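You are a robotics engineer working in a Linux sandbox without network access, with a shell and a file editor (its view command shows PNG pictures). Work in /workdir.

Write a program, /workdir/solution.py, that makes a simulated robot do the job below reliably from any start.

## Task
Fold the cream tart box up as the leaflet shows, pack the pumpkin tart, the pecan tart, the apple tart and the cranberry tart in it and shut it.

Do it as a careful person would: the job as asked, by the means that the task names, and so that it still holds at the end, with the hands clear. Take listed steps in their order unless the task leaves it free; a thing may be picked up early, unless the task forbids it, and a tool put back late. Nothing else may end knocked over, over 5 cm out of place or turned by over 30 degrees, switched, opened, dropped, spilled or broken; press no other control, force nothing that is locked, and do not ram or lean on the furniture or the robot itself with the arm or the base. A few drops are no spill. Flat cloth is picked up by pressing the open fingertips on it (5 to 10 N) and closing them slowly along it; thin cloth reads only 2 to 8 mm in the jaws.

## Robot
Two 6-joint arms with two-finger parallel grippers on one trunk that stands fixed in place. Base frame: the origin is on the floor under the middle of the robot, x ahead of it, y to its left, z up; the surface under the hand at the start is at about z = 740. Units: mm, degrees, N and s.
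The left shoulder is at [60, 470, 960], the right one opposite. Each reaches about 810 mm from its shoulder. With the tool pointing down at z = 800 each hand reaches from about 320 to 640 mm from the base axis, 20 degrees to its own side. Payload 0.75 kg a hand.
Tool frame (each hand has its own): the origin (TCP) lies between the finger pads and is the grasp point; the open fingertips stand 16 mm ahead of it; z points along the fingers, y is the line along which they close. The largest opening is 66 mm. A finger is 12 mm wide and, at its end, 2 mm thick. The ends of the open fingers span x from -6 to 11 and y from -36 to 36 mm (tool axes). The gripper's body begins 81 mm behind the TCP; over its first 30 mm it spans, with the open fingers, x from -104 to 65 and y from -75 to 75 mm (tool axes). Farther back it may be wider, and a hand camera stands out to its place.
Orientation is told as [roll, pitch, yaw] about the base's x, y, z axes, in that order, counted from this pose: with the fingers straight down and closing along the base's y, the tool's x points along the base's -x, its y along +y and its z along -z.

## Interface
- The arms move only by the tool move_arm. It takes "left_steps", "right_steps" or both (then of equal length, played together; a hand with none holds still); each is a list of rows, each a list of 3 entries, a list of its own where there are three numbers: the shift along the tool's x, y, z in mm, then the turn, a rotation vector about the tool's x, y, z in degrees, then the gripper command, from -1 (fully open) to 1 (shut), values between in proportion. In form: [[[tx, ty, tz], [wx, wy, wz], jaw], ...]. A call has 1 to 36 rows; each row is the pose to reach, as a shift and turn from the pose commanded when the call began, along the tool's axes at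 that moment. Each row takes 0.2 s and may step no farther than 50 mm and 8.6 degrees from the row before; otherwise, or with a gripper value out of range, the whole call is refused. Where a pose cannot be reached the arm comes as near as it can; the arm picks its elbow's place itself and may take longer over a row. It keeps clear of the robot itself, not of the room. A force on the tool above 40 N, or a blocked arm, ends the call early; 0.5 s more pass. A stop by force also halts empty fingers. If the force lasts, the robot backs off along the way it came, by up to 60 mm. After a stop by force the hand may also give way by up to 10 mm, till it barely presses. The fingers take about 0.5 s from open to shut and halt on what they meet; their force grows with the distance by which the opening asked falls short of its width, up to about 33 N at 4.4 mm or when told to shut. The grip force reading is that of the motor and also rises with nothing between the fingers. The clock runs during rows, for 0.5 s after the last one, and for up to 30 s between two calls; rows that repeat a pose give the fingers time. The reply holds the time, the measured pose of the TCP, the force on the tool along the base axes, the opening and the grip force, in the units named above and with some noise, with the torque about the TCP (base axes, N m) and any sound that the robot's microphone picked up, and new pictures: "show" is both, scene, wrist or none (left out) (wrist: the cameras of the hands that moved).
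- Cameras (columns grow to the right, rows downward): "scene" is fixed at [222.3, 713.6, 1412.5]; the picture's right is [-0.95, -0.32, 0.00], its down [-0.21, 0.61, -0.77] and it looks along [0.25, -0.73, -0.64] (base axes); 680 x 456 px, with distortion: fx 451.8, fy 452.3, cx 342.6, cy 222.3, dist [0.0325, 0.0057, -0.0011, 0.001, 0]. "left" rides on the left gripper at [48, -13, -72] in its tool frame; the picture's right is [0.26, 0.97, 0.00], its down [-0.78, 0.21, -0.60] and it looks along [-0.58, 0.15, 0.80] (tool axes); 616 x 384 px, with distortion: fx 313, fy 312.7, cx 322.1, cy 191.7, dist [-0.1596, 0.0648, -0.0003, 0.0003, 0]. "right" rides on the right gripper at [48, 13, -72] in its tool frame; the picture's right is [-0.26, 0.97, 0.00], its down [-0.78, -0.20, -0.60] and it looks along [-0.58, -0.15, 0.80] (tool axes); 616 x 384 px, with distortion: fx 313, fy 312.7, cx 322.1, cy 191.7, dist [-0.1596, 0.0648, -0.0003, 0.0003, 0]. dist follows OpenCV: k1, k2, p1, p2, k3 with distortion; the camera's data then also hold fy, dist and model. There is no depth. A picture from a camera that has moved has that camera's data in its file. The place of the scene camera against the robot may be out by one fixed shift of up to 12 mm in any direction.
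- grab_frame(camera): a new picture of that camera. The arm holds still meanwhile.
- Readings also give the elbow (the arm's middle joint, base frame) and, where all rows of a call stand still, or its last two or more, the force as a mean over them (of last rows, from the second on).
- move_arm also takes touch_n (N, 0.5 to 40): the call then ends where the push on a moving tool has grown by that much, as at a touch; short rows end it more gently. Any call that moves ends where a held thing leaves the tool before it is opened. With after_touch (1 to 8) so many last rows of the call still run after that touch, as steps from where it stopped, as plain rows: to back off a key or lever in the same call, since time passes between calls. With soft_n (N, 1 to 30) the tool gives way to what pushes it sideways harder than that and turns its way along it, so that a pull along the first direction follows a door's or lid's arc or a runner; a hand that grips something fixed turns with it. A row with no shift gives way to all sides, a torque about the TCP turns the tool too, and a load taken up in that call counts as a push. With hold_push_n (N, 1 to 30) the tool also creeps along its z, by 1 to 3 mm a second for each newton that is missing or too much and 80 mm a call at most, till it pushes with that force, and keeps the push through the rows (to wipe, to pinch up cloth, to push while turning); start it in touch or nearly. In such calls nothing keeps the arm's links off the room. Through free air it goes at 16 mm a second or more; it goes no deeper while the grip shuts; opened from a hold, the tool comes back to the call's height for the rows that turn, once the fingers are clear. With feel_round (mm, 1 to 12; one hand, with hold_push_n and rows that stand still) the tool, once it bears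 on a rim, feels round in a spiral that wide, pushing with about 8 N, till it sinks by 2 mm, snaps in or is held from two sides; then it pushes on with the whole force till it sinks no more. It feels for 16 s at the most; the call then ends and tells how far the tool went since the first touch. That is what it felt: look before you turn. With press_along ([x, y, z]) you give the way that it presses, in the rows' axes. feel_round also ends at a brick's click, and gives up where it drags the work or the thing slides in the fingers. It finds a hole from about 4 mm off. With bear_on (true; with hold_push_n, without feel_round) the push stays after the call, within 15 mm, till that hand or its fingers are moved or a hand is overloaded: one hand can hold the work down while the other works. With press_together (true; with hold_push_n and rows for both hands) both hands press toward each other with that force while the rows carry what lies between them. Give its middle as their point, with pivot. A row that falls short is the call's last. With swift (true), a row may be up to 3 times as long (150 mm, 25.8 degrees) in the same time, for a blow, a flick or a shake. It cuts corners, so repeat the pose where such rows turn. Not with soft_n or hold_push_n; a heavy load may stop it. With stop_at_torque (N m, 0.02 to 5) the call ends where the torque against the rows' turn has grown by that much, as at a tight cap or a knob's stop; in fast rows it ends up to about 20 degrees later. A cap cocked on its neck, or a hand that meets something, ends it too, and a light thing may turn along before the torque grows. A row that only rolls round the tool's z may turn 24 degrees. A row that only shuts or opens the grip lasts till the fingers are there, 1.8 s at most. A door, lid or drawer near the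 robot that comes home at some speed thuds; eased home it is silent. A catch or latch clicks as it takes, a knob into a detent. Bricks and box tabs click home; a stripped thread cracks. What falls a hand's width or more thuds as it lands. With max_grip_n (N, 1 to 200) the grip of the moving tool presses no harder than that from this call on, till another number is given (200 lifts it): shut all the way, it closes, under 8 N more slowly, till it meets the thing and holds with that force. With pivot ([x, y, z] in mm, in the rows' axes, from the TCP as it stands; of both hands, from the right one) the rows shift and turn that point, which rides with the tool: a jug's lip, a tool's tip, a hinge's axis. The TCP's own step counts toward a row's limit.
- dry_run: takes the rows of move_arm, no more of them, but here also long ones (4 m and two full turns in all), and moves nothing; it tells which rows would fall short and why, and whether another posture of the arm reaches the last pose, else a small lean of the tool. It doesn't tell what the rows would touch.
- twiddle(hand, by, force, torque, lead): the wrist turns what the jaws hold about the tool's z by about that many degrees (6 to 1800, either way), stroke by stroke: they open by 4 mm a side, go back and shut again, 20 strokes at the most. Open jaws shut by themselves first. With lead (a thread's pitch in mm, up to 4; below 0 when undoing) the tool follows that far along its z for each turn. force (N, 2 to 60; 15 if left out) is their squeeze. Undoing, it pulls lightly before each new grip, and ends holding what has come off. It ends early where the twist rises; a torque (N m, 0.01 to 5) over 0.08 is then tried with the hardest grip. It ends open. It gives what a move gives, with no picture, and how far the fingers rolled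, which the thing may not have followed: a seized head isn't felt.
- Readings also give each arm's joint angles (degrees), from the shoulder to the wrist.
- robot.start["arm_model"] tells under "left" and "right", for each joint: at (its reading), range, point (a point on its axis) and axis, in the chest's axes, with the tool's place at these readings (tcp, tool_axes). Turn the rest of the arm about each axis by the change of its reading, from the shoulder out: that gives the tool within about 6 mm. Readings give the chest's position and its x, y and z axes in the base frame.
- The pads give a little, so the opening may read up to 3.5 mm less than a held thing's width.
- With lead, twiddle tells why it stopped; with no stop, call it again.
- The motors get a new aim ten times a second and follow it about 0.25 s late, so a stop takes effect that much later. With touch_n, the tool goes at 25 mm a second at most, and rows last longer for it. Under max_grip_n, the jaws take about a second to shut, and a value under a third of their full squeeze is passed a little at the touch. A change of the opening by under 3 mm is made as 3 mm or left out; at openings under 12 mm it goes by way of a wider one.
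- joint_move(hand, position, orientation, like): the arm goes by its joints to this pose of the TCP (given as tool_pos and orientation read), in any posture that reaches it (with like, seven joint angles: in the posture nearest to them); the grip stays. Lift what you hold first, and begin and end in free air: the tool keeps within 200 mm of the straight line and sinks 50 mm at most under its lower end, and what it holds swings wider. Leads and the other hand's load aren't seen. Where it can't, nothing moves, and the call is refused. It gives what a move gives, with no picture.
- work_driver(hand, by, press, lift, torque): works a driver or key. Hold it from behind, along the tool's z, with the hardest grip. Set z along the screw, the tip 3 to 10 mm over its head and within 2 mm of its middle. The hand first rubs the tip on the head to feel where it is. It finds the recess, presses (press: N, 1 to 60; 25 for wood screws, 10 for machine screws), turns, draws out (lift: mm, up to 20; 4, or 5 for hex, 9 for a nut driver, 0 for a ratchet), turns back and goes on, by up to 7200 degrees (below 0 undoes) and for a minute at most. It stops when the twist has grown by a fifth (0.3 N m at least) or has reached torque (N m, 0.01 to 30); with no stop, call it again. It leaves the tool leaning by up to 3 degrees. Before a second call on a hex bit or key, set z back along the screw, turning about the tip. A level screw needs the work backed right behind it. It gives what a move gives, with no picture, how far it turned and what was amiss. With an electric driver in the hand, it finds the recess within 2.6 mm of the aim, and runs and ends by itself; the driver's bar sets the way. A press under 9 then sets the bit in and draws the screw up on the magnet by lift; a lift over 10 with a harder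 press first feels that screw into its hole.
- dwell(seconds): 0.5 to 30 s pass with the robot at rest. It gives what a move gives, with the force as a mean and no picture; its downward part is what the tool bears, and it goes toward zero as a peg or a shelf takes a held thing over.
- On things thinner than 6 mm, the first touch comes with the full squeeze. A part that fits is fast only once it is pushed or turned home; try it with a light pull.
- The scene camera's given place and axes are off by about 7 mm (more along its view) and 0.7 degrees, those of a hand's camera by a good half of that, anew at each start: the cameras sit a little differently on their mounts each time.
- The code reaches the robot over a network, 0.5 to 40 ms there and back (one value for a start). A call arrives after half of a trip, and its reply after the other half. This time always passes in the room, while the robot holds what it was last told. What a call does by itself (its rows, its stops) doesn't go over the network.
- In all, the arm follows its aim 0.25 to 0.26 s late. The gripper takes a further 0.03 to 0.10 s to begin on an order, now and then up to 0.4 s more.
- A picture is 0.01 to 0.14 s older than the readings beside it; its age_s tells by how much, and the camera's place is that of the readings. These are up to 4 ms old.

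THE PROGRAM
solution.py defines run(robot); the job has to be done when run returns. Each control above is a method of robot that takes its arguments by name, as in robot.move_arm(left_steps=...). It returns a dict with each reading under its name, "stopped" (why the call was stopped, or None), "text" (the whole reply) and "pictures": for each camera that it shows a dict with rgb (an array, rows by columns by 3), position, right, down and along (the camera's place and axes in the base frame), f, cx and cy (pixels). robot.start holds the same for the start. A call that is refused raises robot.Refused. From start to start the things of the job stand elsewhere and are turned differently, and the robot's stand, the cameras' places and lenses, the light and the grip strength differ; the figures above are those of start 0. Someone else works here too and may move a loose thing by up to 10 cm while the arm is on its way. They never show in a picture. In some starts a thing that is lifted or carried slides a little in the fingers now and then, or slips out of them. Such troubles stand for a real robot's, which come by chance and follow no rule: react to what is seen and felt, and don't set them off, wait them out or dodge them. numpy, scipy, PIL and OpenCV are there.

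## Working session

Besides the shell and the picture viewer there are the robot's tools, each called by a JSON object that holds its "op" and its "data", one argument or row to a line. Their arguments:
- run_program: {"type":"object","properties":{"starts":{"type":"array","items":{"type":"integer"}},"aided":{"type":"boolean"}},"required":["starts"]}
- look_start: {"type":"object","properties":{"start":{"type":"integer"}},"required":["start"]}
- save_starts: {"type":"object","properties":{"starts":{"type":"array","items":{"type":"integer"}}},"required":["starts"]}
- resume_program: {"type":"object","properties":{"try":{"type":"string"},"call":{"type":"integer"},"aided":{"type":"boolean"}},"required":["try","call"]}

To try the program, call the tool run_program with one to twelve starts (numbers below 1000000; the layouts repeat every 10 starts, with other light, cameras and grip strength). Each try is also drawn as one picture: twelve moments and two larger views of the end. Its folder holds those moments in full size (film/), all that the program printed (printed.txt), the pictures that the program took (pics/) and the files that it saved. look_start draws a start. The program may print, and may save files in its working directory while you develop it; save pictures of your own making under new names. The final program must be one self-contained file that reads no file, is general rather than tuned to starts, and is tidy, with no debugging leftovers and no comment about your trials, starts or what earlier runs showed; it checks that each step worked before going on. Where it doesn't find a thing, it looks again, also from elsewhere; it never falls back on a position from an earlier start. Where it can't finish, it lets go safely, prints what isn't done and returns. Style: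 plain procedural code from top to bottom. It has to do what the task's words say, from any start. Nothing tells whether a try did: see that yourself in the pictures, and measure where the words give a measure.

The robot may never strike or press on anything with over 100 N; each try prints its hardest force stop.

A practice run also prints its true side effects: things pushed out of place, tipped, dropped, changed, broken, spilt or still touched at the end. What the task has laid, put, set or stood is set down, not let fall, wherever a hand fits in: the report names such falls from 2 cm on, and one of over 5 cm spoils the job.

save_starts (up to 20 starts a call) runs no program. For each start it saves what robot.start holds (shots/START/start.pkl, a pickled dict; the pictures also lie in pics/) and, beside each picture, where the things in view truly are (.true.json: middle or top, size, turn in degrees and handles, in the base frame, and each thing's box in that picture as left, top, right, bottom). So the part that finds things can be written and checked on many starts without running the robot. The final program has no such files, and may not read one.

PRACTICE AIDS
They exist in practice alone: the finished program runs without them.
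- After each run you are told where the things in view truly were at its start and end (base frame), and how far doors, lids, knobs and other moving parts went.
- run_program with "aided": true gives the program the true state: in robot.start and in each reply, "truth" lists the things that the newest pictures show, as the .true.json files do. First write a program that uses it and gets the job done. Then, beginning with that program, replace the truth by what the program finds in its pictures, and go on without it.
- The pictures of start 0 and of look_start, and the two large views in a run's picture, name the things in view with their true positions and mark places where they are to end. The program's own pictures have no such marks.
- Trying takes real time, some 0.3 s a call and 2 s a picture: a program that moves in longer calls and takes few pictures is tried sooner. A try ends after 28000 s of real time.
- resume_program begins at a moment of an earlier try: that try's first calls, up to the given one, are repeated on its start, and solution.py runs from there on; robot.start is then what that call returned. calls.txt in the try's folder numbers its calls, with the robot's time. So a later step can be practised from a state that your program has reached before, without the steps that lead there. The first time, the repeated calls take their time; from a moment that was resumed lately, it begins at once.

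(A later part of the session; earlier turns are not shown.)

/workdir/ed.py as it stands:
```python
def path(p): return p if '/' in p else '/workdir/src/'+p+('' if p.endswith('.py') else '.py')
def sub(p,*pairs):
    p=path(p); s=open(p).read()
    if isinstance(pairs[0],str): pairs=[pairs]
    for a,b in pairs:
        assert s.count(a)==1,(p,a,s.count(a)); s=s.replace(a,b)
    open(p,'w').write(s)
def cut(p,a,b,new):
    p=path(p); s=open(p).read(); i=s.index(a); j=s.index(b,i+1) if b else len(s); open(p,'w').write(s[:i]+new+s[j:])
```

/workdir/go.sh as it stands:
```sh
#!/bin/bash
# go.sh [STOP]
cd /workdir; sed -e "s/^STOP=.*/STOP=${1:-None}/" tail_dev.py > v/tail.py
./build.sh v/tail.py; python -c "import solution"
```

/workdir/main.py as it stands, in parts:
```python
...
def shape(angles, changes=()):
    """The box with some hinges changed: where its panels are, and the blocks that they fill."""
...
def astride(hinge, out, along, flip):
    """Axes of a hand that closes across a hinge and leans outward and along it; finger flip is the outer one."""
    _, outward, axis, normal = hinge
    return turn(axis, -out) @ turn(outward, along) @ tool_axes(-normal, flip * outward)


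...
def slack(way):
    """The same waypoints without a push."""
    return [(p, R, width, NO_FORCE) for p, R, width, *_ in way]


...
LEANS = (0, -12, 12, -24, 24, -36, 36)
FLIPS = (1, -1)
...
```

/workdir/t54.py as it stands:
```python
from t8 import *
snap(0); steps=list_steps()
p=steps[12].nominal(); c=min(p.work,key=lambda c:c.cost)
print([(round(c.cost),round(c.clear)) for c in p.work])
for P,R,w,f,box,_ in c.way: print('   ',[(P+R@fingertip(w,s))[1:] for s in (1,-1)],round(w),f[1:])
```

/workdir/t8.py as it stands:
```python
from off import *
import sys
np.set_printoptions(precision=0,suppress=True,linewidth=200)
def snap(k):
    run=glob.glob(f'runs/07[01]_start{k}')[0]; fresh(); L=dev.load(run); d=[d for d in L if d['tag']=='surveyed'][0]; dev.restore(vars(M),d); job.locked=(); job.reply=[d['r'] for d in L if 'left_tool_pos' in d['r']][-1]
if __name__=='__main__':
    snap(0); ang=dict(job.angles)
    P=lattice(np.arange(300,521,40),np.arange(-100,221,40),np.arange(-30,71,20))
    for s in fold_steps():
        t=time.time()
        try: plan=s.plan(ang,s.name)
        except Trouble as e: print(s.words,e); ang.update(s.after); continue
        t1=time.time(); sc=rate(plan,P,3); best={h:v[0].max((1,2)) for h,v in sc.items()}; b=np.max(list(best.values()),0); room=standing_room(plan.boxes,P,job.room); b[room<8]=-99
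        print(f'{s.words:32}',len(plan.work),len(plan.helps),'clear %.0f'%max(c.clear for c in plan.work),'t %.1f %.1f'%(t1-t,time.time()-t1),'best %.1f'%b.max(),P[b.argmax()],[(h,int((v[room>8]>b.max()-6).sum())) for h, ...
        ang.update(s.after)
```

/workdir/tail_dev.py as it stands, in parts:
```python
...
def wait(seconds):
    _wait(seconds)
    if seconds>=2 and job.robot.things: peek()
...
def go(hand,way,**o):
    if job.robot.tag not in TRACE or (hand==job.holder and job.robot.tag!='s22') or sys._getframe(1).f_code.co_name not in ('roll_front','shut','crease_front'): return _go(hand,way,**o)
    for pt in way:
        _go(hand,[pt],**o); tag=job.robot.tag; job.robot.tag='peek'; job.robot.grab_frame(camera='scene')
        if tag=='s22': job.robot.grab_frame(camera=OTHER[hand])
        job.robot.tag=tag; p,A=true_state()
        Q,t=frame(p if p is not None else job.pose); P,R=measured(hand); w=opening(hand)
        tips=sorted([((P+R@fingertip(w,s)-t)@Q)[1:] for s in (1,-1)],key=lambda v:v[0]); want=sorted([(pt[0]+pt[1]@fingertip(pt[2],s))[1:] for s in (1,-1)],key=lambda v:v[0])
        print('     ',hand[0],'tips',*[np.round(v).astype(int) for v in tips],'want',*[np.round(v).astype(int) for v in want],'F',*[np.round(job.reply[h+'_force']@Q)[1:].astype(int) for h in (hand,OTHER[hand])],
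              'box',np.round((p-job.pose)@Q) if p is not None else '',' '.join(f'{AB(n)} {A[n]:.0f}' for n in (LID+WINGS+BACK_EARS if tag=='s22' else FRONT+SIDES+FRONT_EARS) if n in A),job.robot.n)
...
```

```bash
cd /workdir; for s in 82 84 87 93; do echo "== $s"; awk '/^12 /,0' runs/093_start$s/out.txt | grep -v "^  >" | sed 's/ LS 0 RS 0 LFE 0 RFE 0//' | cut -c1-190; done
```

```text
== 82
12 crease the wall top n 166 t 248
   drag [377.4 194.1  12.6] [370.   65.   12.6] n 166
   look 2 [371.5  75.4  11.7] err [1.4 0.5 0.1]  n 183
   hand right cost 3.0 clear 13 posture 0 n 183
      r tips [-180   83] [-119  108] want [-180   83] [-119  108] F [0 1] [-1 17] box [-1. -0. -0.] FW 37 WT 2 IW 29 195
      r tips [-156   28] [-95  54] want [-157   29] [-96  54] F [-2  2] [-1 16] box [-1. -0. -0.] FW 37 WT 2 IW 29 197
      r tips [-134    4] [-123   11] want [-134    2] [-124    9] F [0 4] [-2 16] box [-1. -0. -0.] FW 11 WT 5 IW 33 199
      r tips [-134    2] [-124    9] want [-133    2] [-124    8] F [1 6] [-2 15] box [-1. -0. -0.] FW 9 WT 8 IW 32 201
      r tips [-133    1] [-127    6] want [-126    3] [-126    3] F [-4 10] [-1 16] box [-1. -0.  1.] FW 4 WT 38 IW 24 203
      r tips [-135    2] [-132    3] want [-126    4] [-126    4] F [-5  9] [-1 17] box [-1. -0.  1.] FW -0 WT 61 IW 27 205
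      r tips [-134    4] [-131    3] want [-126    5] [-126    5] F [-7  9] [-2 17] box [-1. -0.  1.] FW -0 WT 78 IW 33 207
      r tips [-139   12] [-112    4] want [-134   11] [-107    5] F [-5  3] [ 1 17] box [-1. -0.  1.] FW 1 WT 56 IW 38 209
      r tips [-134   11] [-106    4] want [-128   11] [-101    5] F [-12   8] [ 1 17] box [-1. -0.  1.] FW -0 WT 66 IW 38 211
      r tips [-132   11] [-104    4] want [-122   11] [-95   5] F [-18  12] [ 3 20] box [1. 0. 1.] FW -0 WT 71 IW 38 213
      hold [0.5 1.5 0.8] FW -0 WT 72 IW 38 n 215
      r tips [-138   13] [-111    6] want [-136   11] [-109    5] F [ 5 -1] [ 4 20] box [1. 1. 1.] FW 3 WT 56 IW 37 217
      r tips [-156    6] [-112    6] want [-155    4] [-111    4] F [ 4 -2] [ 4 20] box [1. 1. 1.] FW 4 WT 40 IW 29 219
   look 2 [371.3  76.8  12.3] err [ 0.2 -0.  -0.4] FW 12/11 WT 49/40 IW 17/29! n 230
DONE clicks 0
calls 231 robot s 328.1 real s 564 cpu 50 19:16:13
== 84
12 crease the wall top n 147 t 215
   drag [396.7 169.4  -6.9] [400.   50.   -6.9] n 147
   look 2 [402.8  58.2  -7.1] err [ 0.3 -0.6  0.4]  n 163
   hand right cost 0.0 clear 18 posture 0 n 163
      r tips [-179   87] [-119  114] want [-178   86] [-118  113] F [0 0] [ 2 19] box [-0.  1. -0.] FW 42 WT 1 IW 24 174
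      r tips [-155   31] [-95  58] want [-154   31] [-94  58] F [-3  1] [ 1 20] box [-0.  1. -0.] FW 42 WT 1 IW 24 176
      r tips [-133    4] [-125   10] want [-134    1] [-124    8] F [-3  6] [ 2 20] box [-0.  1. -0.] FW 10 WT 7 IW 31 178
      r tips [-133    2] [-124    8] want [-133    1] [-124    7] F [0 1] [ 1 19] box [ 1. -0. -0.] FW 8 WT 16 IW 25 181
      r tips [-132    1] [-126    6] want [-126    2] [-126    2] F [-9 16] [ 0 20] box [ 1. -0. -0.] FW 4 WT 30 IW 25 183
      r tips [-132    1] [-127    2] want [-126    3] [-126    3] F [-3  8] [ 0 21] box [ 1. -0. -0.] FW -0 WT 78 IW 13 185
      r tips [-133    3] [-131    2] want [-126    4] [-126    4] F [-8  9] [ 0 22] box [ 1.  1. -0.] FW -0 WT 97 IW 13 187
      r tips [-138   10] [-111    3] want [-133   10] [-106    3] F [-6  5] [ 2 23] box [ 1.  1. -0.] FW -0 WT 67 IW 29 189
      r tips [-134   10] [-106    3] want [-127   10] [-100    3] F [-15  11] [ 0 22] box [ 1.  1. -0.] FW -0 WT 76 IW 29 191
      r tips [-130   10] [-103    2] want [-121   10] [-94   3] F [-24  14] [ 4 25] box [ 1.  2. -0.] FW -0 WT 98 IW 29 193
      hold [ 1.8  1.9 -0.3] FW -0 WT 100 IW 29 n 195
      r tips [-137   10] [-110    3] want [-135   10] [-108    3] F [8 0] [ 4 24] box [ 2.  2. -0.] FW -0 WT 70 IW 26 197
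      r tips [-154    3] [-110    3] want [-154    3] [-110    3] F [ 6 -2] [ 4 23] box [ 2.  2. -0.] FW 1 WT 58 IW 24 199
   look 4 [404.3  59.2  -6.9] err [-0.2 -0.6  0.6] FW 14/12 WT 69/58 IW 8/24! n 216
DONE clicks 0
calls 217 robot s 306.2 real s 511 cpu 50 19:16:14
== 87
12 crease the wall top n 150 t 216
   drag [408.2 154.8 -11.9] [370.   65.  -11.9] n 150
   look 2 [373.1  78.4 -13.2] err [-0.6  0.8 -0.3]  n 167
   drag [373.1  78.4 -13.2] [370.   65.  -13.2] n 167
   look 2 [370.7  68.3 -13.2] err [ 0.   0.7 -0.3]  n 184
   hand right cost 3.0 clear 18 posture 0 n 184
      r tips [-177   85] [-116  111] want [-178   85] [-117  110] F [2 1] [ 1 20] box [-0. -0.  0.] FW 41 WT 1 IW 26 195
      r tips [-155   30] [-94  55] want [-155   31] [-94  56] F [-3  2] [ 1 20] box [-0. -0.  0.] FW 41 WT 1 IW 26 197
      r tips [-133    4] [-123   11] want [-134    2] [-125    9] F [0 5] [ 0 21] box [-0. -0.  0.] FW 10 WT 4 IW 33 199
      r tips [-134    1] [-125    8] want [-133    2] [-124    8] F [2 6] [ 0 20] box [-0. -0.  0.] FW 7 WT 8 IW 34 201
      r tips [-132    1] [-128    4] want [-126    3] [-126    3] F [-5 10] [ 1 20] box [-0. -0.  0.] FW 2 WT 46 IW 16 203
      r tips [-132    2] [-130    3] want [-126    4] [-126    4] F [-6  5] [ 1 20] box [-0. -0.  0.] FW -0 WT 74 IW 12 205
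      r tips [-132    5] [-129    4] want [-126    5] [-126    5] F [-8  6] [ 0 21] box [-0. -0.  0.] FW 1 WT 88 IW 22 207
      r tips [-135   11] [-107    4] want [-133   11] [-106    5] F [-9  3] [ 1 21] box [-0. -0.  0.] FW 1 WT 64 IW 33 209
      r tips [-131   11] [-103    3] want [-127   11] [-100    5] F [-19   9] [ 2 21] box [-0. -0.  0.] FW -0 WT 78 IW 33 211
      r tips [-127   11] [-98   4] want [-121   11] [-94   5] F [-20  11] [ 2 23] box [0. 1. 0.] FW -0 WT 104 IW 33 213
      hold [0.6 0.7 0.2] FW -0 WT 113 IW 33 n 215
      r tips [-136   11] [-108    5] want [-135   11] [-108    5] F [ 9 -1] [ 3 22] box [0. 1. 0.] FW 1 WT 71 IW 22 217
      r tips [-153    7] [-109    7] want [-154    4] [-110    4] F [ 5 -1] [ 3 22] box [0. 1. 0.] FW 6 WT 64 IW 22 219
   look 4 [372.   69.7 -13.1] err [ 0.3  1.1 -0.2] FW 13/12 WT 63/64 IW 5/22! n 239
DONE clicks 0
calls 240 robot s 331.9 real s 555 cpu 50 19:16:15
== 93
12 crease the wall top n 166 t 249
   drag [330.2 122.5  18.6] [330.   80.   18.6] n 166
   look 2 [331.4  82.9  18.6] err [ 0.5  0.  -0.1]  n 182
   hand right cost 0.0 clear 18 posture 0 n 182
      r tips [-174   92] [-114  119] want [-173   91] [-113  117] F [0 1] [ 0 17] box [ 0. -0.  0.] FW 48 WT 3 IW 17 193
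      r tips [-150   37] [-90  63] want [-149   36] [-89  63] F [-2  1] [ 1 18] box [ 0. -0.  0.] FW 48 WT 3 IW 17 195
      r tips [-133    4] [-124   10] want [-134    1] [-124    8] F [0 5] [ 0 17] box [ 0. -0.  0.] FW 10 WT 10 IW 28 197
      r tips [-133    2] [-125    8] want [-133    1] [-124    7] F [0 5] [ 0 17] box [ 0. -0.  0.] FW 8 WT 12 IW 28 199
      r tips [-133    1] [-126    5] want [-126    2] [-126    2] F [-3  9] [ 0 18] box [ 0. -0.  0.] FW 4 WT 32 IW 20 201
      r tips [-133    2] [-131    2] want [-126    3] [-126    3] F [-3  6] [ 0 17] box [ 0. -0.  0.] FW -0 WT 76 IW 10 203
      r tips [-134    5] [-131    4] want [-126    4] [-126    4] F [-7  6] [ 1 18] box [ 0. -0.  0.] FW 2 WT 87 IW 21 205
      r tips [-141   10] [-114    3] want [-134   10] [-107    3] F [-7  4] [ 1 20] box [ 0. -0.  0.] FW 0 WT 69 IW 23 207
      r tips [-136    9] [-110    2] want [-128   10] [-101    3] F [-15   9] [ 2 18] box [ 0. -0.  0.] FW -0 WT 74 IW 24 209
      r tips [-134    9] [-108    2] want [-122   10] [-95   3] F [-20  11] [ 4 21] box [1. 1. 1.] FW -0 WT 83 IW 23 211
      hold [0.4 2.1 1.1] FW -0 WT 83 IW 23 n 213
      r tips [-139   12] [-111    5] want [-136   10] [-109    3] F [6 0] [ 4 21] box [1. 2. 1.] FW 5 WT 68 IW 23 215
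      r tips [-156    5] [-112    5] want [-155    3] [-111    3] F [ 5 -2] [ 3 20] box [1. 2. 1.] FW 5 WT 46 IW 17 217
   look 3 [331.5  84.3  19.1] err [ 0.6  0.5 -0.6] FW 14/13 WT 51/46 n 233
DONE clicks 0
calls 234 robot s 335.6 real s 562 cpu 54 19:16:12
```

```bash
cd /workdir && cat > v/e1.py <<'EOF'
import sys; sys.path.insert(0,'/workdir')
from ed import sub,cut
cut('f_steps','    Shut, they draw','    box, choices = shape(angles), []\n    hinge, corner','''    Shut, they draw themselves into that hinge and stand the narrow wall top up. Then the inner fingertip takes a stand
    farther in, and the outer one, which is now just higher than that strip, closes toward it and draws the strip over.
    """
''')
cut('f_steps','    stages = [(35, 12, 8','    for along, flip in itertools.product(LEANS[:5], FLIPS):\n        R = astride(hinge, slope','''    stages = [(35, 12, 8, 0, 0, 55), (35, 10, 8, 0, 12, 55), (35, 3, 8, 0, 12, 55), (10, 3, 8, 0, 12, 80), (-12, 3, 8, 0, 12, 102),
              (-12, 38, 38, 2, 0, 95), (-12, 38, 38, 0, 15, 95), (-12, 21, 38, 8, 15, 135), (-12, 40, 38, 0, 4, 95), (0, 48, 30, 0, 0, 90)]
''')
sub('f_steps',("""    go(hand, way[8:11], step=3, rest=2)
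    wait(5)
    go(hand, way[11:13], step=5, newtons=6)
""","""    go(hand, slack(way[7:8]), newtons=6)
    go(hand, way[8:9], step=4, rest=2)
    go(hand, way[9:10], rest=1)
    go(hand, way[10:11], step=1.5, rest=3)
    wait(5)
    go(hand, way[11:13], step=4, newtons=6)
"""))
EOF
python v/e1.py && sed -i 's/or (hand==job.holder and/or len(way)>1 and job.robot.tag=="s12" or (hand==job.holder and/' tail_dev.py && ./go.sh 13 && python t54.py
```

```text
[(0, 18), (0, 18), (3, 13), (3, 18), (3, 18), (3, 13), (6, 1), (6, 14), (6, 14), (6, 1)]
    [array([-179.,   95.]), array([-120.,  125.])] 66 [0. 0.]
    [array([-179.,   85.]), array([-120.,  115.])] 66 [0. 0.]
    [array([-152.,   31.]), array([-93.,  61.])] 66 [0. 0.]
    [array([-134.,    1.]), array([-124.,    8.])] 12 [0. 0.]
    [array([-133.,    1.]), array([-124.,    7.])] 10 [  0. -12.]
    [array([-126.,    2.]), array([-126.,    2.])] 0 [  0. -12.]
    [array([-126.,    3.]), array([-126.,    3.])] 0 [  0. -12.]
    [array([-126.,    4.]), array([-126.,    4.])] 0 [  0. -12.]
    [array([-132.,   11.]), array([-94.,   3.])] 38 [2. 0.]
    [array([-132.,   11.]), array([-94.,   3.])] 38 [  0. -15.]
    [array([-115.,    8.]), array([-94.,   3.])] 21 [  8. -15.]
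    [array([-134.,   12.]), array([-94.,   3.])] 40 [ 0. -4.]
    [array([-150.,    3.]), array([-102.,    3.])] 48 [0. 0.]
    [array([-150.,  130.]), array([-102.,  130.])] 48 [0. 0.]
```

{"op": "run_program", "data": {
  "starts": [82,87,93],
  "aided": true
}}

```text
start 82: the program ran to its end; ended at 358 s after 244 calls; force stops 0; side effects: none; picture: runs/094_start82/film.png
truly, at the start (base frame, mm): cream tart box middle [482.0, 13.0, 741.0], turned 14.0 degrees; pumpkin tart middle [403.0, -270.0, 762.0], turned -68.0 degrees; cream tart box inside top [482.0, 15.0, 743.0], turned 14.0 degrees; pecan tart middle [436.0, -350.0, 762.0], turned -28.0 degrees; apple tart middle [492.0, -234.0, 762.0], turned 12.0 degrees; cranberry tart middle [524.0, -313.0, 762.0], turned 52.0 degrees; cream tart box left back ear middle [352.0, 90.0, 741.0], turned to 0.0 degrees (shut 90.0, open 0.0); cream tart box left side middle [379.0, -14.0, 741.0], turned to -0.0 degrees (shut 90.0, open 0.0); serving board middle [464.0, -292.0, 746.0], turned -68.0 degrees; cream tart box left lid wing middle [336.0, 195.0, 741.0], turned to 0.0 degrees (shut 90.0, open 0.0); cream tart box left front ear middle [405.0, -118.0, 741.0], turned to -0.0 degrees (shut 90.0, open 0.0); cream tart box back wall middle [456.0, 117.0, 741.0], turned to -0.0 degrees (shut 90.0, open 0.0); cream tart box lid middle [430.0, 216.0, 741.0], turned to 0.0 degrees (shut 90.0, open 0.0); cream tart box inner wall middle [523.0, -146.0, 741.0], turned to -0.0 degrees (shut 90.0, open 0.0); cream tart box front wall middle [509.0, -91.0, 741.0], turned to -0.0 degrees (shut 90.0, open 0.0); cream tart box wall top middle [516.0, -119.0, 741.0], turned to -0.0 degrees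 (shut 90.0, open 0.0)
truly, at the end (base frame, mm): cream tart box middle [369.0, 83.0, 742.0], turned 14.0 degrees; pumpkin tart middle [403.0, -270.0, 762.0], turned -68.0 degrees; cream tart box inside top [369.0, 85.0, 743.0], turned 14.0 degrees; pecan tart middle [436.0, -350.0, 762.0], turned -28.0 degrees; apple tart middle [492.0, -234.0, 762.0], turned 12.0 degrees; cranberry tart middle [524.0, -313.0, 762.0], turned 52.0 degrees; cream tart box lid flap middle [294.0, 380.0, 741.0], turned to 0.0 degrees (shut 90.0, open 0.0); cream tart box lid middle [318.0, 286.0, 741.0], turned to 0.0 degrees (shut 90.0, open 0.0); cream tart box right lid wing middle [411.0, 313.0, 742.0], turned to 0.0 degrees (shut 90.0, open 0.0); cream tart box left lid wing middle [224.0, 266.0, 742.0], turned to 0.0 degrees (shut 90.0, open 0.0); serving board middle [464.0, -292.0, 746.0], turned -68.0 degrees; cream tart box back wall middle [343.0, 187.0, 741.0], turned to -0.0 degrees (shut 90.0, open 0.0); cream tart box right back ear middle [447.0, 213.0, 742.0], turned to 0.0 degrees (shut 90.0, open 0.0); cream tart box left back ear middle [239.0, 161.0, 742.0], turned to 0.0 degrees (shut 90.0, open 0.0); cream tart box inner wall middle [402.0, -48.0, 782.0], turned to 27.2 degrees (shut 90.0, open 0.0); cream tart box right side middle [473.0, 109.0, 742.0], turned to 0.0 degrees (shut 90.0, open 0.0)
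truly, parts that move: cream tart box left back ear turns from 90 (shut) to 0 (open) degrees: 0 at the start, 0 to 0 on the way, 0 at the end; cream tart box left side turns from 90 (shut) to 0 (open) degrees: -0 at the start, -0 to -0 on the way, 0 at the end; cream tart box left lid wing turns from 90 (shut) to 0 (open) degrees: 0 at the start, 0 to 0 on the way, 0 at the end; cream tart box left front ear turns from 90 (shut) to 0 (open) degrees: -0 at the start, -0 to -0 on the way, 0 at the end; cream tart box back wall turns from 90 (shut) to 0 (open) degrees: -0 at the start, -0 to 0.1 on the way, -0 at the end; cream tart box lid turns from 90 (shut) to 0 (open) degrees: 0 at the start, 0 to 0 on the way, 0 at the end; cream tart box inner wall turns from 90 (shut) to 0 (open) degrees: -0 at the start, -0.2 to 53.7 on the way, 27.2 at the end; cream tart box front wall turns from 90 (shut) to 0 (open) degrees: -0 at the start, -0.3 to 73.2 on the way, 10.7 at the end

start 87: the program ran to its end; ended at 329 s after 228 calls; force stops 0; side effects: none; picture: runs/094_start87/film.png
truly, at the start (base frame, mm): cream tart box middle [403.0, 24.0, 741.0], turned -10.0 degrees; pumpkin tart middle [439.0, -222.0, 762.0], turned -102.0 degrees; cream tart box inside top [404.0, 25.0, 743.0], turned -10.0 degrees; pecan tart middle [421.0, -306.0, 762.0], turned -62.0 degrees; apple tart middle [533.0, -242.0, 762.0], turned -22.0 degrees; cranberry tart middle [515.0, -326.0, 762.0], turned 18.0 degrees; cream tart box left side middle [298.0, 42.0, 741.0], turned to -0.0 degrees (shut 90.0, open 0.0); cream tart box left front ear middle [280.0, -64.0, 741.0], turned to -0.0 degrees (shut 90.0, open 0.0); cream tart box front wall middle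 [385.0, -82.0, 741.0], turned to -0.0 degrees (shut 90.0, open 0.0); cream tart box wall top middle [380.0, -110.0, 741.0], turned to -0.0 degrees (shut 90.0, open 0.0); cream tart box left back ear middle [316.0, 147.0, 741.0], turned to 0.0 degrees (shut 90.0, open 0.0); cream tart box inner wall middle [376.0, -139.0, 741.0], turned to -0.0 degrees (shut 90.0, open 0.0); cream tart box back wall middle [421.0, 130.0, 741.0], turned to -0.0 degrees (shut 90.0, open 0.0); serving board middle [477.0, -274.0, 746.0], turned -102.0 degrees; cream tart box right side middle [509.0, 6.0, 741.0], turned to -0.0 degrees (shut 90.0, open 0.0); cream tart box right front ear middle [491.0, -100.0, 741.0], turned to -0.0 degrees (shut 90.0, open 0.0)
truly, at the end (base frame, mm): cream tart box middle [370.0, 92.0, 742.0], turned -12.0 degrees; pumpkin tart middle [439.0, -222.0, 762.0], turned -102.0 degrees; cream tart box inside top [371.0, 93.0, 743.0], turned -12.0 degrees; pecan tart middle [421.0, -306.0, 762.0], turned -62.0 degrees; apple tart middle [533.0, -242.0, 762.0], turned -22.0 degrees; cranberry tart middle [515.0, -326.0, 762.0], turned 18.0 degrees; cream tart box left lid wing middle [321.0, 320.0, 742.0], turned to 0.0 degrees (shut 90.0, open 0.0); cream tart box lid middle [415.0, 296.0, 741.0], turned to -0.0 degrees (shut 90.0, open 0.0); cream tart box lid flap middle [436.0, 391.0, 742.0], turned to 0.0 degrees (shut 90.0, open 0.0); cream tart box left back ear middle [289.0, 219.0, 742.0], turned to 0.0 degrees (shut 90.0, open 0.0); serving board middle [477.0, -274.0, 746.0], turned -102.0 degrees; cream tart box back wall middle [393.0, 196.0, 742.0], turned to -0.0 degrees (shut 90.0, open 0.0); cream tart box right lid wing middle [510.0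, 278.0, 742.0], turned to 0.0 degrees (shut 90.0, open 0.0); cream tart box left side middle [266.0, 115.0, 742.0], turned to 0.0 degrees (shut 90.0, open 0.0); cream tart box right back ear middle [498.0, 173.0, 742.0], turned to 0.0 degrees (shut 90.0, open 0.0); cream tart box inner wall middle [342.0, -38.0, 784.0], turned to 18.9 degrees (shut 90.0, open 0.0)
truly, parts that move: cream tart box left side turns from 90 (shut) to 0 (open) degrees: -0 at the start, -0 to -0 on the way, 0 at the end; cream tart box left front ear turns from 90 (shut) to 0 (open) degrees: -0 at the start, -0 to -0 on the way, 0 at the end; cream tart box front wall turns from 90 (shut) to 0 (open) degrees: -0 at the start, -0.1 to 81.5 on the way, 11.9 at the end; cream tart box wall top turns from 90 (shut) to 0 (open) degrees: -0 at the start, -0 to 111.8 on the way, 60.2 at the end; cream tart box left back ear turns from 90 (shut) to 0 (open) degrees: 0 at the start, 0 to 0 on the way, 0 at the end; cream tart box inner wall turns from 90 (shut) to 0 (open) degrees: -0 at the start, -0 to 49.1 on the way, 18.9 at the end; cream tart box back wall turns from 90 (shut) to 0 (open) degrees: -0 at the start, -0 to -0 on the way, -0 at the end; cream tart box right side turns from 90 (shut) to 0 (open) degrees: -0 at the start, -0 to -0 on the way, 0 at the end

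start 93: the program ran to its end; ended at 297 s after 204 calls; force stops 0; side effects: none; picture: runs/094_start93/film.png
truly, at the start (base frame, mm): cream tart box middle [424.0, 103.0, 741.0], turned 24.0 degrees; pumpkin tart middle [367.0, -231.0, 762.0], turned -102.0 degrees; cream tart box inside top [423.0, 105.0, 743.0], turned 24.0 degrees; pecan tart middle [349.0, -315.0, 762.0], turned -62.0 degrees; apple tart middle [461.0, -252.0, 762.0], turned -22.0 degrees; cranberry tart middle [443.0, -336.0, 762.0], turned 18.0 degrees; serving board middle [405.0, -283.0, 746.0], turned -102.0 degrees; cream tart box left side middle [326.0, 59.0, 741.0], turned to -0.0 degrees (shut 90.0, open 0.0); cream tart box left front ear middle [371.0, -39.0, 741.0], turned to -0.0 degrees (shut 90.0, open 0.0); cream tart box left back ear middle [282.0, 156.0, 741.0], turned to 0.0 degrees (shut 90.0, open 0.0); cream tart box front wall middle [468.0, 5.0, 741.0], turned to -0.0 degrees (shut 90.0, open 0.0); cream tart box wall top middle [480.0, -21.0, 741.0], turned to -0.0 degrees (shut 90.0, open 0.0); cream tart box back wall middle [379.0, 201.0, 741.0], turned to -0.0 degrees (shut 90.0, open 0.0); cream tart box inner wall middle [492.0, -47.0, 741.0], turned to -0.0 degrees (shut 90.0, open 0.0); cream tart box left lid wing middle [248.0, 256.0, 741.0], turned to 0.0 degrees (shut 90.0, open 0.0); cream tart box right side middle [521.0, 148.0, 741.0], turned to -0.0 degrees (shut 90.0, open 0.0)
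truly, at the end (base frame, mm): cream tart box middle [327.0, 93.0, 742.0], turned 21.0 degrees; pumpkin tart middle [367.0, -231.0, 762.0], turned -102.0 degrees; cream tart box inside top [327.0, 95.0, 743.0], turned 21.0 degrees; pecan tart middle [349.0, -315.0, 762.0], turned -62.0 degrees; apple tart middle [461.0, -252.0, 762.0], turned -22.0 degrees; cranberry tart middle [443.0, -336.0, 762.0], turned 18.0 degrees; cream tart box right lid wing middle [342.0, 326.0, 742.0], turned to 0.0 degrees (shut 90.0, open 0.0); serving board middle [405.0, -283.0, 746.0], turned -102.0 degrees; cream tart box lid middle [253.0, 289.0, 742.0], turned to -0.0 degrees (shut 90.0, open 0.0); cream tart box lid flap middle [219.0, 380.0, 741.0], turned to 0.0 degrees (shut 90.0, open 0.0); cream tart box right back ear middle [390.0, 231.0, 742.0], turned to 0.0 degrees (shut 90.0, open 0.0); cream tart box back wall middle [289.0, 193.0, 742.0], turned to 0.0 degrees (shut 90.0, open 0.0); cream tart box left lid wing middle [162.0, 257.0, 742.0], turned to 0.0 degrees (shut 90.0, open 0.0); cream tart box left back ear middle [190.0, 155.0, 742.0], turned to 0.0 degrees (shut 90.0, open 0.0); cream tart box right side middle [428.0, 131.0, 742.0], turned to 0.0 degrees (shut 90.0, open 0.0); cream tart box inner wall middle [375.0, -32.0, 783.0], turned to 23.3 degrees (shut 90.0, open 0.0)
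truly, parts that move: cream tart box left side turns from 90 (shut) to 0 (open) degrees: -0 at the start, -0 to -0 on the way, 0 at the end; cream tart box left front ear turns from 90 (shut) to 0 (open) degrees: -0 at the start, -0 to -0 on the way, 0 at the end; cream tart box left back ear turns from 90 (shut) to 0 (open) degrees: 0 at the start, 0 to 0 on the way, 0 at the end; cream tart box front wall turns from 90 (shut) to 0 (open) degrees: -0 at the start, -0.2 to 80.4 on the way, 11.7 at the end; cream tart box wall top turns from 90 (shut) to 0 (open) degrees: -0 at the start, -0 to 99.9 on the way, 56.9 at the end; cream tart box back wall turns from 90 (shut) to 0 (open) degrees: -0 at the start, -0 to -0 on the way, 0 at the end; cream tart box inner wall turns from 90 (shut) to 0 (open) degrees: -0 at the start, -0.1 to 44.1 on the way, 23.3 at the end; cream tart box left lid wing turns from 90 (shut) to 0 (open) degrees: 0 at the start, 0 to 0 on the way, 0 at the end
```

```bash
cd /workdir; for s in 82 87 93; do echo "== $s"; awk '/^12 /,0' runs/094_start$s/out.txt | grep -v "^  >" | sed 's/ LS 0 RS 0 LFE 0 RFE 0//' | cut -c1-190; done
```

```text
== 82
12 crease the wall top n 183 t 272
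   drag [370.1 144.2  13.4] [370.   65.   13.4] n 183
   look 2 [371.5  72.2  13.1] err [ 0.5  0.3 -0.6]  n 201
   hand right cost 0.0 clear 18 posture 0 n 201
      r tips [-134    1] [-127    5] want [-126    2] [-126    2] F [-5 10] [-1 18] box [-0. -0.  0.] FW 4 WT 22 IW 34 214
      r tips [-132    6] [-130    5] want [-131    4] [-131    4] F [ 4 -1] [ 0 19] box [-0. -0.  0.] FW 3 WT 93 IW 12 217
      r tips [-136   13] [-99   5] want [-137   11] [-100    3] F [-5  4] [-1 20] box [-0. -0.  0.] FW 9 WT 58 IW 29 219
      r tips [-137   11] [-100    3] want [-137   11] [-100    3] F [0 5] [-1 19] box [-0. -0.  0.] FW 2 WT 62 IW 30 221
      r tips [-131    7] [-110    3] want [-120    8] [-100    3] F [-16  12] [ 0 20] box [-0. -0.  0.] FW -0 WT 90 IW 30 223
      hold [-0.3  0.6  0.5] FW -0 WT 91 IW 30 n 225
   look 4 [371.6  73.5  13.3] err [ 0.6  0.6 -0.4] FW 9/11 WT 60/52 IW 4/27! n 243
DONE clicks 0
calls 244 robot s 358.2 real s 551 cpu 53 19:27:54
== 87
12 crease the wall top n 146 t 208
   drag [407.7 152.1 -11.7] [370.   80.  -11.7] n 146
   look 2 [373.3  88.9 -12.9] err [-0.3  0.3  0. ]  n 162
   drag [373.3  88.9 -12.9] [370.   80.  -12.9] n 162
   look 2 [371.2  85.4 -12.8] err [0.6 0.8 0.1]  n 180
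   hand right cost 0.0 clear 18 posture 0 n 180
      r tips [-132    1] [-130    2] want [-126    2] [-126    2] F [-11  15] [ 1 22] box [-0.  0. -0.] FW 1 WT 47 IW 15 194
      r tips [-132    6] [-130    5] want [-131    4] [-131    4] F [ 7 -1] [ 3 24] box [ 1.  0. -0.] FW 3 WT 85 IW 20 197
      r tips [-138   12] [-101    3] want [-136   11] [-99   3] F [-8  4] [ 3 24] box [ 1.  0. -0.] FW 2 WT 61 IW 30 199
      r tips [-138   10] [-101    2] want [-136   11] [-99   3] F [-2 10] [ 2 24] box [ 1.  0. -0.] FW -0 WT 63 IW 30 201
      r tips [-129    8] [-108    3] want [-120    8] [-99   3] F [-3  3] [ 2 22] box [1. 2. 1.] FW -0 WT 106 IW 17 204
      hold [1.8 2.  0.8] FW -0 WT 101 IW 17 n 206
   look 4 [373.   86.5 -12.6] err [ 0.3 -0.1 -0.8] FW 11/12 WT 56/60 IW 4/19! n 227
DONE clicks 0
calls 228 robot s 328.6 real s 478 cpu 45 19:27:55
== 93
12 crease the wall top n 166 t 242
   hand right cost 0.0 clear 18 posture 0 n 166
      r tips [-131    2] [-126    5] want [-126    2] [-126    2] F [-2  6] [ 0 18] box [-1. -0.  1.] FW 5 WT 45 IW 17 180
      r tips [-133    8] [-131    8] want [-133    4] [-133    4] F [5 0] [-1 19] box [-1. -0.  1.] FW 6 WT 84 IW 18 183
      r tips [-138   14] [-101    6] want [-139   11] [-102    3] F [-6  4] [-1 19] box [-1. -0.  1.] FW 11 WT 56 IW 26 185
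      r tips [-139   12] [-101    5] want [-139   11] [-102    3] F [0 5] [ 0 18] box [-1. -0.  1.] FW 7 WT 60 IW 27 187
      r tips [-133    7] [-111    2] want [-122    8] [-102    3] F [-15  12] [ 2 20] box [-0.  1.  1.] FW -0 WT 97 IW 27 189
      hold [-0.5  0.8  0.7] FW -0 WT 100 IW 26 n 191
   look 2 [330.3  93.8  20.9] err [ 1.5 -0.1 -0.8] FW 14/12 WT 68/57 IW 8/23! n 203
DONE clicks 0
calls 204 robot s 297.2 real s 470 cpu 44 19:27:53
```

```bash
cd /workdir && cat > v/e1.py <<'EOF'
import sys; sys.path.insert(0,'/workdir')
from ed import sub,cut
sub('f_steps',("(-12, 3, 8, 0, 12, 102),","(-15, 3, 8, 0, 12, 105),"),
("(-12, 38, 38, 2, 0, 95), (-12, 38, 38, 0, 15, 95), (-12, 21, 38, 8, 15, 135), (-12, 40, 38, 0, 4, 95), (0, 48, 30, 0, 0, 90)]",
"(-15, 50, 51, 2, 0, 95), (-15, 50, 51, 3, 20, 95), (-15, 26, 51, 10, 20, 145), (-15, 54, 51, 0, 4, 95), (0, 56, 40, 0, 0, 90)]"))
EOF
python v/e1.py && ./go.sh 13 && python t54.py | head -1
```

```text
[(0, 18), (0, 18), (3, 12), (3, 18), (3, 18), (3, 12), (6, 14), (6, 14)]
```

{"op": "run_program", "data": {
  "starts": [82,87,93],
  "aided": true
}}

```text
start 82: the program ran to its end; ended at 342 s after 231 calls; force stops 0; side effects: none; picture: runs/095_start82/film.png
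truly, at the start (base frame, mm): cream tart box middle [482.0, 13.0, 741.0], turned 14.0 degrees; pumpkin tart middle [403.0, -270.0, 762.0], turned -68.0 degrees; cream tart box inside top [482.0, 15.0, 743.0], turned 14.0 degrees; pecan tart middle [436.0, -350.0, 762.0], turned -28.0 degrees; apple tart middle [492.0, -234.0, 762.0], turned 12.0 degrees; cranberry tart middle [524.0, -313.0, 762.0], turned 52.0 degrees; cream tart box left back ear middle [352.0, 90.0, 741.0], turned to 0.0 degrees (shut 90.0, open 0.0); cream tart box left side middle [379.0, -14.0, 741.0], turned to -0.0 degrees (shut 90.0, open 0.0); serving board middle [464.0, -292.0, 746.0], turned -68.0 degrees; cream tart box left lid wing middle [336.0, 195.0, 741.0], turned to 0.0 degrees (shut 90.0, open 0.0); cream tart box left front ear middle [405.0, -118.0, 741.0], turned to -0.0 degrees (shut 90.0, open 0.0); cream tart box back wall middle [456.0, 117.0, 741.0], turned to -0.0 degrees (shut 90.0, open 0.0); cream tart box lid middle [430.0, 216.0, 741.0], turned to 0.0 degrees (shut 90.0, open 0.0); cream tart box inner wall middle [523.0, -146.0, 741.0], turned to -0.0 degrees (shut 90.0, open 0.0); cream tart box front wall middle [509.0, -91.0, 741.0], turned to -0.0 degrees (shut 90.0, open 0.0); cream tart box wall top middle [516.0, -119.0, 741.0], turned to -0.0 degrees (shut 90.0, open 0.0)
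truly, at the end (base frame, mm): cream tart box middle [370.0, 73.0, 742.0], turned 12.0 degrees; pumpkin tart middle [403.0, -270.0, 762.0], turned -68.0 degrees; cream tart box inside top [370.0, 74.0, 743.0], turned 12.0 degrees; pecan tart middle [436.0, -350.0, 762.0], turned -28.0 degrees; apple tart middle [492.0, -234.0, 762.0], turned 12.0 degrees; cranberry tart middle [524.0, -313.0, 762.0], turned 52.0 degrees; cream tart box lid flap middle [305.0, 372.0, 742.0], turned to 0.0 degrees (shut 90.0, open 0.0); cream tart box lid middle [326.0, 277.0, 741.0], turned to -0.0 degrees (shut 90.0, open 0.0); cream tart box right lid wing middle [420.0, 301.0, 742.0], turned to 0.0 degrees (shut 90.0, open 0.0); serving board middle [464.0, -292.0, 746.0], turned -68.0 degrees; cream tart box left lid wing middle [231.0, 260.0, 742.0], turned to 0.0 degrees (shut 90.0, open 0.0); cream tart box back wall middle [347.0, 177.0, 742.0], turned to 0.0 degrees (shut 90.0, open 0.0); cream tart box right back ear middle [452.0, 200.0, 742.0], turned to 0.1 degrees (shut 90.0, open 0.0); cream tart box left back ear middle [243.0, 154.0, 742.0], turned to 0.0 degrees (shut 90.0, open 0.0); cream tart box inner wall middle [396.0, -46.0, 782.0], turned to 22.3 degrees (shut 90.0, open 0.0); cream tart box wall top middle [398.0, -56.0, 756.0], turned to 78.4 degrees (shut 90.0, open 0.0)
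truly, parts that move: cream tart box left back ear turns from 90 (shut) to 0 (open) degrees: 0 at the start, 0 to 0 on the way, 0 at the end; cream tart box left side turns from 90 (shut) to 0 (open) degrees: -0 at the start, -0 to 0.1 on the way, 0.1 at the end; cream tart box left lid wing turns from 90 (shut) to 0 (open) degrees: 0 at the start, 0 to 0 on the way, 0 at the end; cream tart box left front ear turns from 90 (shut) to 0 (open) degrees: -0 at the start, -0 to 0.1 on the way, 0.1 at the end; cream tart box back wall turns from 90 (shut) to 0 (open) degrees: -0 at the start, -0 to 0.1 on the way, 0 at the end; cream tart box lid turns from 90 (shut) to 0 (open) degrees: 0 at the start, 0 to 0.1 on the way, -0 at the end; cream tart box inner wall turns from 90 (shut) to 0 (open) degrees: -0 at the start, -0.1 to 50.1 on the way, 22.3 at the end; cream tart box front wall turns from 90 (shut) to 0 (open) degrees: -0 at the start, -0.6 to 78.4 on the way, 12 at the end

start 87: the program ran to its end; ended at 310 s after 211 calls; force stops 0; side effects: none; picture: runs/095_start87/film.png
truly, at the start (base frame, mm): cream tart box middle [403.0, 24.0, 741.0], turned -10.0 degrees; pumpkin tart middle [439.0, -222.0, 762.0], turned -102.0 degrees; cream tart box inside top [404.0, 25.0, 743.0], turned -10.0 degrees; pecan tart middle [421.0, -306.0, 762.0], turned -62.0 degrees; apple tart middle [533.0, -242.0, 762.0], turned -22.0 degrees; cranberry tart middle [515.0, -326.0, 762.0], turned 18.0 degrees; cream tart box left side middle [298.0, 42.0, 741.0], turned to -0.0 degrees (shut 90.0, open 0.0); cream tart box left front ear middle [280.0, -64.0, 741.0], turned to -0.0 degrees (shut 90.0, open 0.0); cream tart box front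 wall middle [385.0, -82.0, 741.0], turned to -0.0 degrees (shut 90.0, open 0.0); cream tart box wall top middle [380.0, -110.0, 741.0], turned to -0.0 degrees (shut 90.0, open 0.0); cream tart box left back ear middle [316.0, 147.0, 741.0], turned to 0.0 degrees (shut 90.0, open 0.0); cream tart box inner wall middle [376.0, -139.0, 741.0], turned to -0.0 degrees (shut 90.0, open 0.0); cream tart box back wall middle [421.0, 130.0, 741.0], turned to -0.0 degrees (shut 90.0, open 0.0); serving board middle [477.0, -274.0, 746.0], turned -102.0 degrees; cream tart box right side middle [509.0, 6.0, 741.0], turned to -0.0 degrees (shut 90.0, open 0.0); cream tart box right front ear middle [491.0, -100.0, 741.0], turned to -0.0 degrees (shut 90.0, open 0.0)
truly, at the end (base frame, mm): cream tart box middle [374.0, 67.0, 742.0], turned -12.0 degrees; pumpkin tart middle [439.0, -222.0, 762.0], turned -102.0 degrees; cream tart box inside top [374.0, 69.0, 743.0], turned -12.0 degrees; pecan tart middle [421.0, -306.0, 762.0], turned -62.0 degrees; apple tart middle [533.0, -242.0, 762.0], turned -22.0 degrees; cranberry tart middle [515.0, -326.0, 762.0], turned 18.0 degrees; cream tart box left lid wing middle [325.0, 295.0, 742.0], turned to 0.0 degrees (shut 90.0, open 0.0); cream tart box lid flap middle [440.0, 366.0, 741.0], turned to 0.0 degrees (shut 90.0, open 0.0); cream tart box lid middle [419.0, 271.0, 742.0], turned to -0.0 degrees (shut 90.0, open 0.0); cream tart box left back ear middle [292.0, 194.0, 742.0], turned to 0.1 degrees (shut 90.0, open 0.0); serving board middle [477.0, -274.0, 746.0], turned -102.0 degrees; cream tart box back wall middle [397.0, 172.0, 742.0], turned to 0.0 degrees (shut 90.0, open 0.0); cream tart box right lid wing middle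 [514.0, 254.0, 742.0], turned to 0.0 degrees (shut 90.0, open 0.0); cream tart box inner wall middle [348.0, -51.0, 782.0], turned to 24.3 degrees (shut 90.0, open 0.0); cream tart box left side middle [269.0, 90.0, 742.0], turned to 0.0 degrees (shut 90.0, open 0.0); cream tart box right back ear middle [501.0, 148.0, 742.0], turned to 0.1 degrees (shut 90.0, open 0.0)
truly, parts that move: cream tart box left side turns from 90 (shut) to 0 (open) degrees: -0 at the start, -0 to 0.1 on the way, 0 at the end; cream tart box left front ear turns from 90 (shut) to 0 (open) degrees: -0 at the start, -0 to 0.1 on the way, 0.1 at the end; cream tart box front wall turns from 90 (shut) to 0 (open) degrees: -0 at the start, -0.4 to 81.2 on the way, 12 at the end; cream tart box wall top turns from 90 (shut) to 0 (open) degrees: -0 at the start, -0 to 134.8 on the way, 78.9 at the end; cream tart box left back ear turns from 90 (shut) to 0 (open) degrees: 0 at the start, 0 to 0.1 on the way, 0.1 at the end; cream tart box inner wall turns from 90 (shut) to 0 (open) degrees: -0 at the start, -0 to 48.6 on the way, 24.3 at the end; cream tart box back wall turns from 90 (shut) to 0 (open) degrees: -0 at the start, -0 to -0 on the way, 0 at the end; cream tart box right side turns from 90 (shut) to 0 (open) degrees: -0 at the start, -0 to -0 on the way, 0 at the end

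start 93: the program ran to its end; ended at 332 s after 223 calls; force stops 0; side effects: none; picture: runs/095_start93/film.png
truly, at the start (base frame, mm): cream tart box middle [424.0, 103.0, 741.0], turned 24.0 degrees; pumpkin tart middle [367.0, -231.0, 762.0], turned -102.0 degrees; cream tart box inside top [423.0, 105.0, 743.0], turned 24.0 degrees; pecan tart middle [349.0, -315.0, 762.0], turned -62.0 degrees; apple tart middle [461.0, -252.0, 762.0], turned -22.0 degrees; cranberry tart middle [443.0, -336.0, 762.0], turned 18.0 degrees; serving board middle [405.0, -283.0, 746.0], turned -102.0 degrees; cream tart box left side middle [326.0, 59.0, 741.0], turned to -0.0 degrees (shut 90.0, open 0.0); cream tart box left front ear middle [371.0, -39.0, 741.0], turned to -0.0 degrees (shut 90.0, open 0.0); cream tart box left back ear middle [282.0, 156.0, 741.0], turned to 0.0 degrees (shut 90.0, open 0.0); cream tart box front wall middle [468.0, 5.0, 741.0], turned to -0.0 degrees (shut 90.0, open 0.0); cream tart box wall top middle [480.0, -21.0, 741.0], turned to -0.0 degrees (shut 90.0, open 0.0); cream tart box back wall middle [379.0, 201.0, 741.0], turned to -0.0 degrees (shut 90.0, open 0.0); cream tart box inner wall middle [492.0, -47.0, 741.0], turned to -0.0 degrees (shut 90.0, open 0.0); cream tart box left lid wing middle [248.0, 256.0, 741.0], turned to 0.0 degrees (shut 90.0, open 0.0); cream tart box right side middle [521.0, 148.0, 741.0], turned to -0.0 degrees (shut 90.0, open 0.0)
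truly, at the end (base frame, mm): cream tart box middle [348.0, 72.0, 742.0], turned 21.0 degrees; pumpkin tart middle [367.0, -231.0, 762.0], turned -102.0 degrees; cream tart box inside top [348.0, 73.0, 743.0], turned 21.0 degrees; pecan tart middle [349.0, -315.0, 762.0], turned -62.0 degrees; apple tart middle [461.0, -252.0, 762.0], turned -22.0 degrees; cranberry tart middle [443.0, -336.0, 762.0], turned 18.0 degrees; cream tart box right lid wing middle [361.0, 305.0, 742.0], turned to 0.0 degrees (shut 90.0, open 0.0); serving board middle [405.0, -283.0, 746.0], turned -102.0 degrees; cream tart box lid middle [272.0, 267.0, 741.0], turned to -0.0 degrees (shut 90.0, open 0.0); cream tart box lid flap middle [237.0, 357.0, 742.0], turned to 0.0 degrees (shut 90.0, open 0.0); cream tart box right back ear middle [409.0, 210.0, 742.0], turned to 0.0 degrees (shut 90.0, open 0.0); cream tart box back wall middle [309.0, 172.0, 742.0], turned to -0.0 degrees (shut 90.0, open 0.0); cream tart box left lid wing middle [181.0, 235.0, 742.0], turned to 0.0 degrees (shut 90.0, open 0.0); cream tart box left back ear middle [210.0, 132.0, 742.0], turned to 0.0 degrees (shut 90.0, open 0.0); cream tart box right side middle [448.0, 110.0, 742.0], turned to 0.0 degrees (shut 90.0, open 0.0); cream tart box inner wall middle [395.0, -48.0, 785.0], turned to 20.3 degrees (shut 90.0, open 0.0)
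truly, parts that move: cream tart box left side turns from 90 (shut) to 0 (open) degrees: -0 at the start, -0 to 0.1 on the way, 0.1 at the end; cream tart box left front ear turns from 90 (shut) to 0 (open) degrees: -0 at the start, -0 to -0 on the way, 0 at the end; cream tart box left back ear turns from 90 (shut) to 0 (open) degrees: 0 at the start, 0 to 0 on the way, 0 at the end; cream tart box front wall turns from 90 (shut) to 0 (open) degrees: -0 at the start, -0.1 to 87.6 on the way, 13 at the end; cream tart box wall top turns from 90 (shut) to 0 (open) degrees: -0 at the start, -0 to 113.2 on the way, 65.7 at the end; cream tart box back wall turns from 90 (shut) to 0 (open) degrees: -0 at the start, -0 to -0 on the way, -0 at the end; cream tart box inner wall turns from 90 (shut) to 0 (open) degrees: -0 at the start, -0 to 45.3 on the way, 20.3 at the end; cream tart box left lid wing turns from 90 (shut) to 0 (open) degrees: 0 at the start, 0 to 0 on the way, 0 at the end
```

```bash
cd /workdir; for s in 82 87 93; do echo "== $s"; awk '/^12 /,0' runs/095_start$s/out.txt | grep -v "^  >" | sed 's/ LS 0 RS 0 LFE 0 RFE 0//' | cut -c1-190; done
```

```text
== 82
12 crease the wall top n 167 t 246
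   drag [377.6 194.5  11.9] [370.   50.   11.9] n 167
   look 2 [372.5  61.   10.8] err [ 0.5  0.2 -0.9]  n 184
   hand right cost 3.0 clear 13 posture 0 n 184
      r tips [-134    2] [-128    6] want [-126    3] [-126    3] F [-9 16] [-1 17] box [-0. -0.  1.] FW 5 WT 20 IW 30 199
      r tips [-132    5] [-130    4] want [-131    5] [-131    5] F [4 1] [ 0 18] box [-0. -0.  1.] FW 0 WT 97 IW 12 202
      r tips [-137   18] [-89   6] want [-135   18] [-87   5] F [-6  4] [ 0 18] box [0. 1. 1.] FW 9 WT 61 IW 27 204
      r tips [-135   18] [-88   5] want [-135   18] [-87   5] F [-2 13] [-1 17] box [0. 1. 1.] FW 10 WT 61 IW 27 206
      r tips [-124   15] [-94   6] want [-112   11] [-87   5] F [-17  21] [ 2 20] box [0. 1. 1.] FW 9 WT 134 IW 8 208
      hold [0.  1.8 0.7] FW 9 WT 135 IW 6 n 210
   look 4 [372.5  63.   11.4] err [ 0.4  0.2 -0.3] FW 11/12 WT 64/78! IW 5/22! n 230
DONE clicks 0
calls 231 robot s 342.4 real s 388 cpu 51 19:39:15
== 87
12 crease the wall top n 146 t 212
   drag [409.4 160.2 -11.3] [370.   50.  -11.3] n 146
   look 3 [375.3  61.3 -12.7] err [-0.4  0.4 -0.8]  n 166
   hand right cost 0.0 clear 18 posture 0 n 166
      r tips [-133    1] [-126    6] want [-126    2] [-126    2] F [-10  13] [ 1 18] box [-0. -0.  1.] FW 5 WT 18 IW 33 179
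      r tips [-131    7] [-129    6] want [-130    4] [-130    4] F [5 0] [ 1 20] box [-0. -0.  1.] FW 3 WT 95 IW 12 182
      r tips [-134   17] [-86   4] want [-134   16] [-86   4] F [-7  2] [ 2 21] box [-0. -0.  1.] FW 14 WT 58 IW 26 184
      r tips [-133   17] [-86   4] want [-134   16] [-86   4] F [ 1 14] [ 0 18] box [-0. -0.  1.] FW 13 WT 61 IW 26 186
      r tips [-119   11] [-93   3] want [-111   10] [-86   4] F [-15  16] [ 1 20] box [-0.  1.  1.] FW -0 WT 135 IW 16 188
      hold [-0.2  1.   0.7] FW -0 WT 135 n 190
   look 4 [376.2  62.2 -12.6] err [-0.4  0.3 -0.7] FW 12/12 WT 60/79! IW 1/24! n 210
DONE clicks 0
calls 211 robot s 309.9 real s 342 cpu 49 19:39:15
== 93
12 crease the wall top n 167 t 248
   drag [338.8 108.5  20.7] [350.   65.   20.7] n 167
   look 2 [350.4  68.1  20.6] err [ 0.3  1.  -0.1]  n 183
   hand right cost 3.0 clear 13 posture 0 n 183
      r tips [-133    2] [-128    6] want [-126    3] [-126    3] F [-2  6] [ 1 18] box [ 0. -0.  0.] FW 4 WT 32 IW 26 196
      r tips [-134    8] [-131    7] want [-133    5] [-133    5] F [4 0] [ 1 19] box [ 0. -0.  0.] FW 5 WT 83 IW 24 199
      r tips [-135   19] [-87   6] want [-137   18] [-89   5] F [-6  1] [ 1 18] box [ 0. -0.  0.] FW 15 WT 57 IW 27 201
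      r tips [-136   18] [-88   5] want [-137   18] [-89   5] F [-1 12] [ 1 17] box [ 0. -0.  0.] FW 15 WT 57 IW 27 203
      r tips [-134   14] [-109    6] want [-114   11] [-89   5] F [0 1] [ 2 21] box [2. 5. 1.] FW 4 WT 83 IW 20 206
      hold [0.2 5.8 1.1] FW 4 WT 82 IW 20 n 208
   look 2 [350.9  72.5  21.5] err [ 0.8 -0.6 -0.2] FW 15/13 WT 71/66 n 222
DONE clicks 0
calls 223 robot s 332.2 real s 369 cpu 49 19:39:13
```

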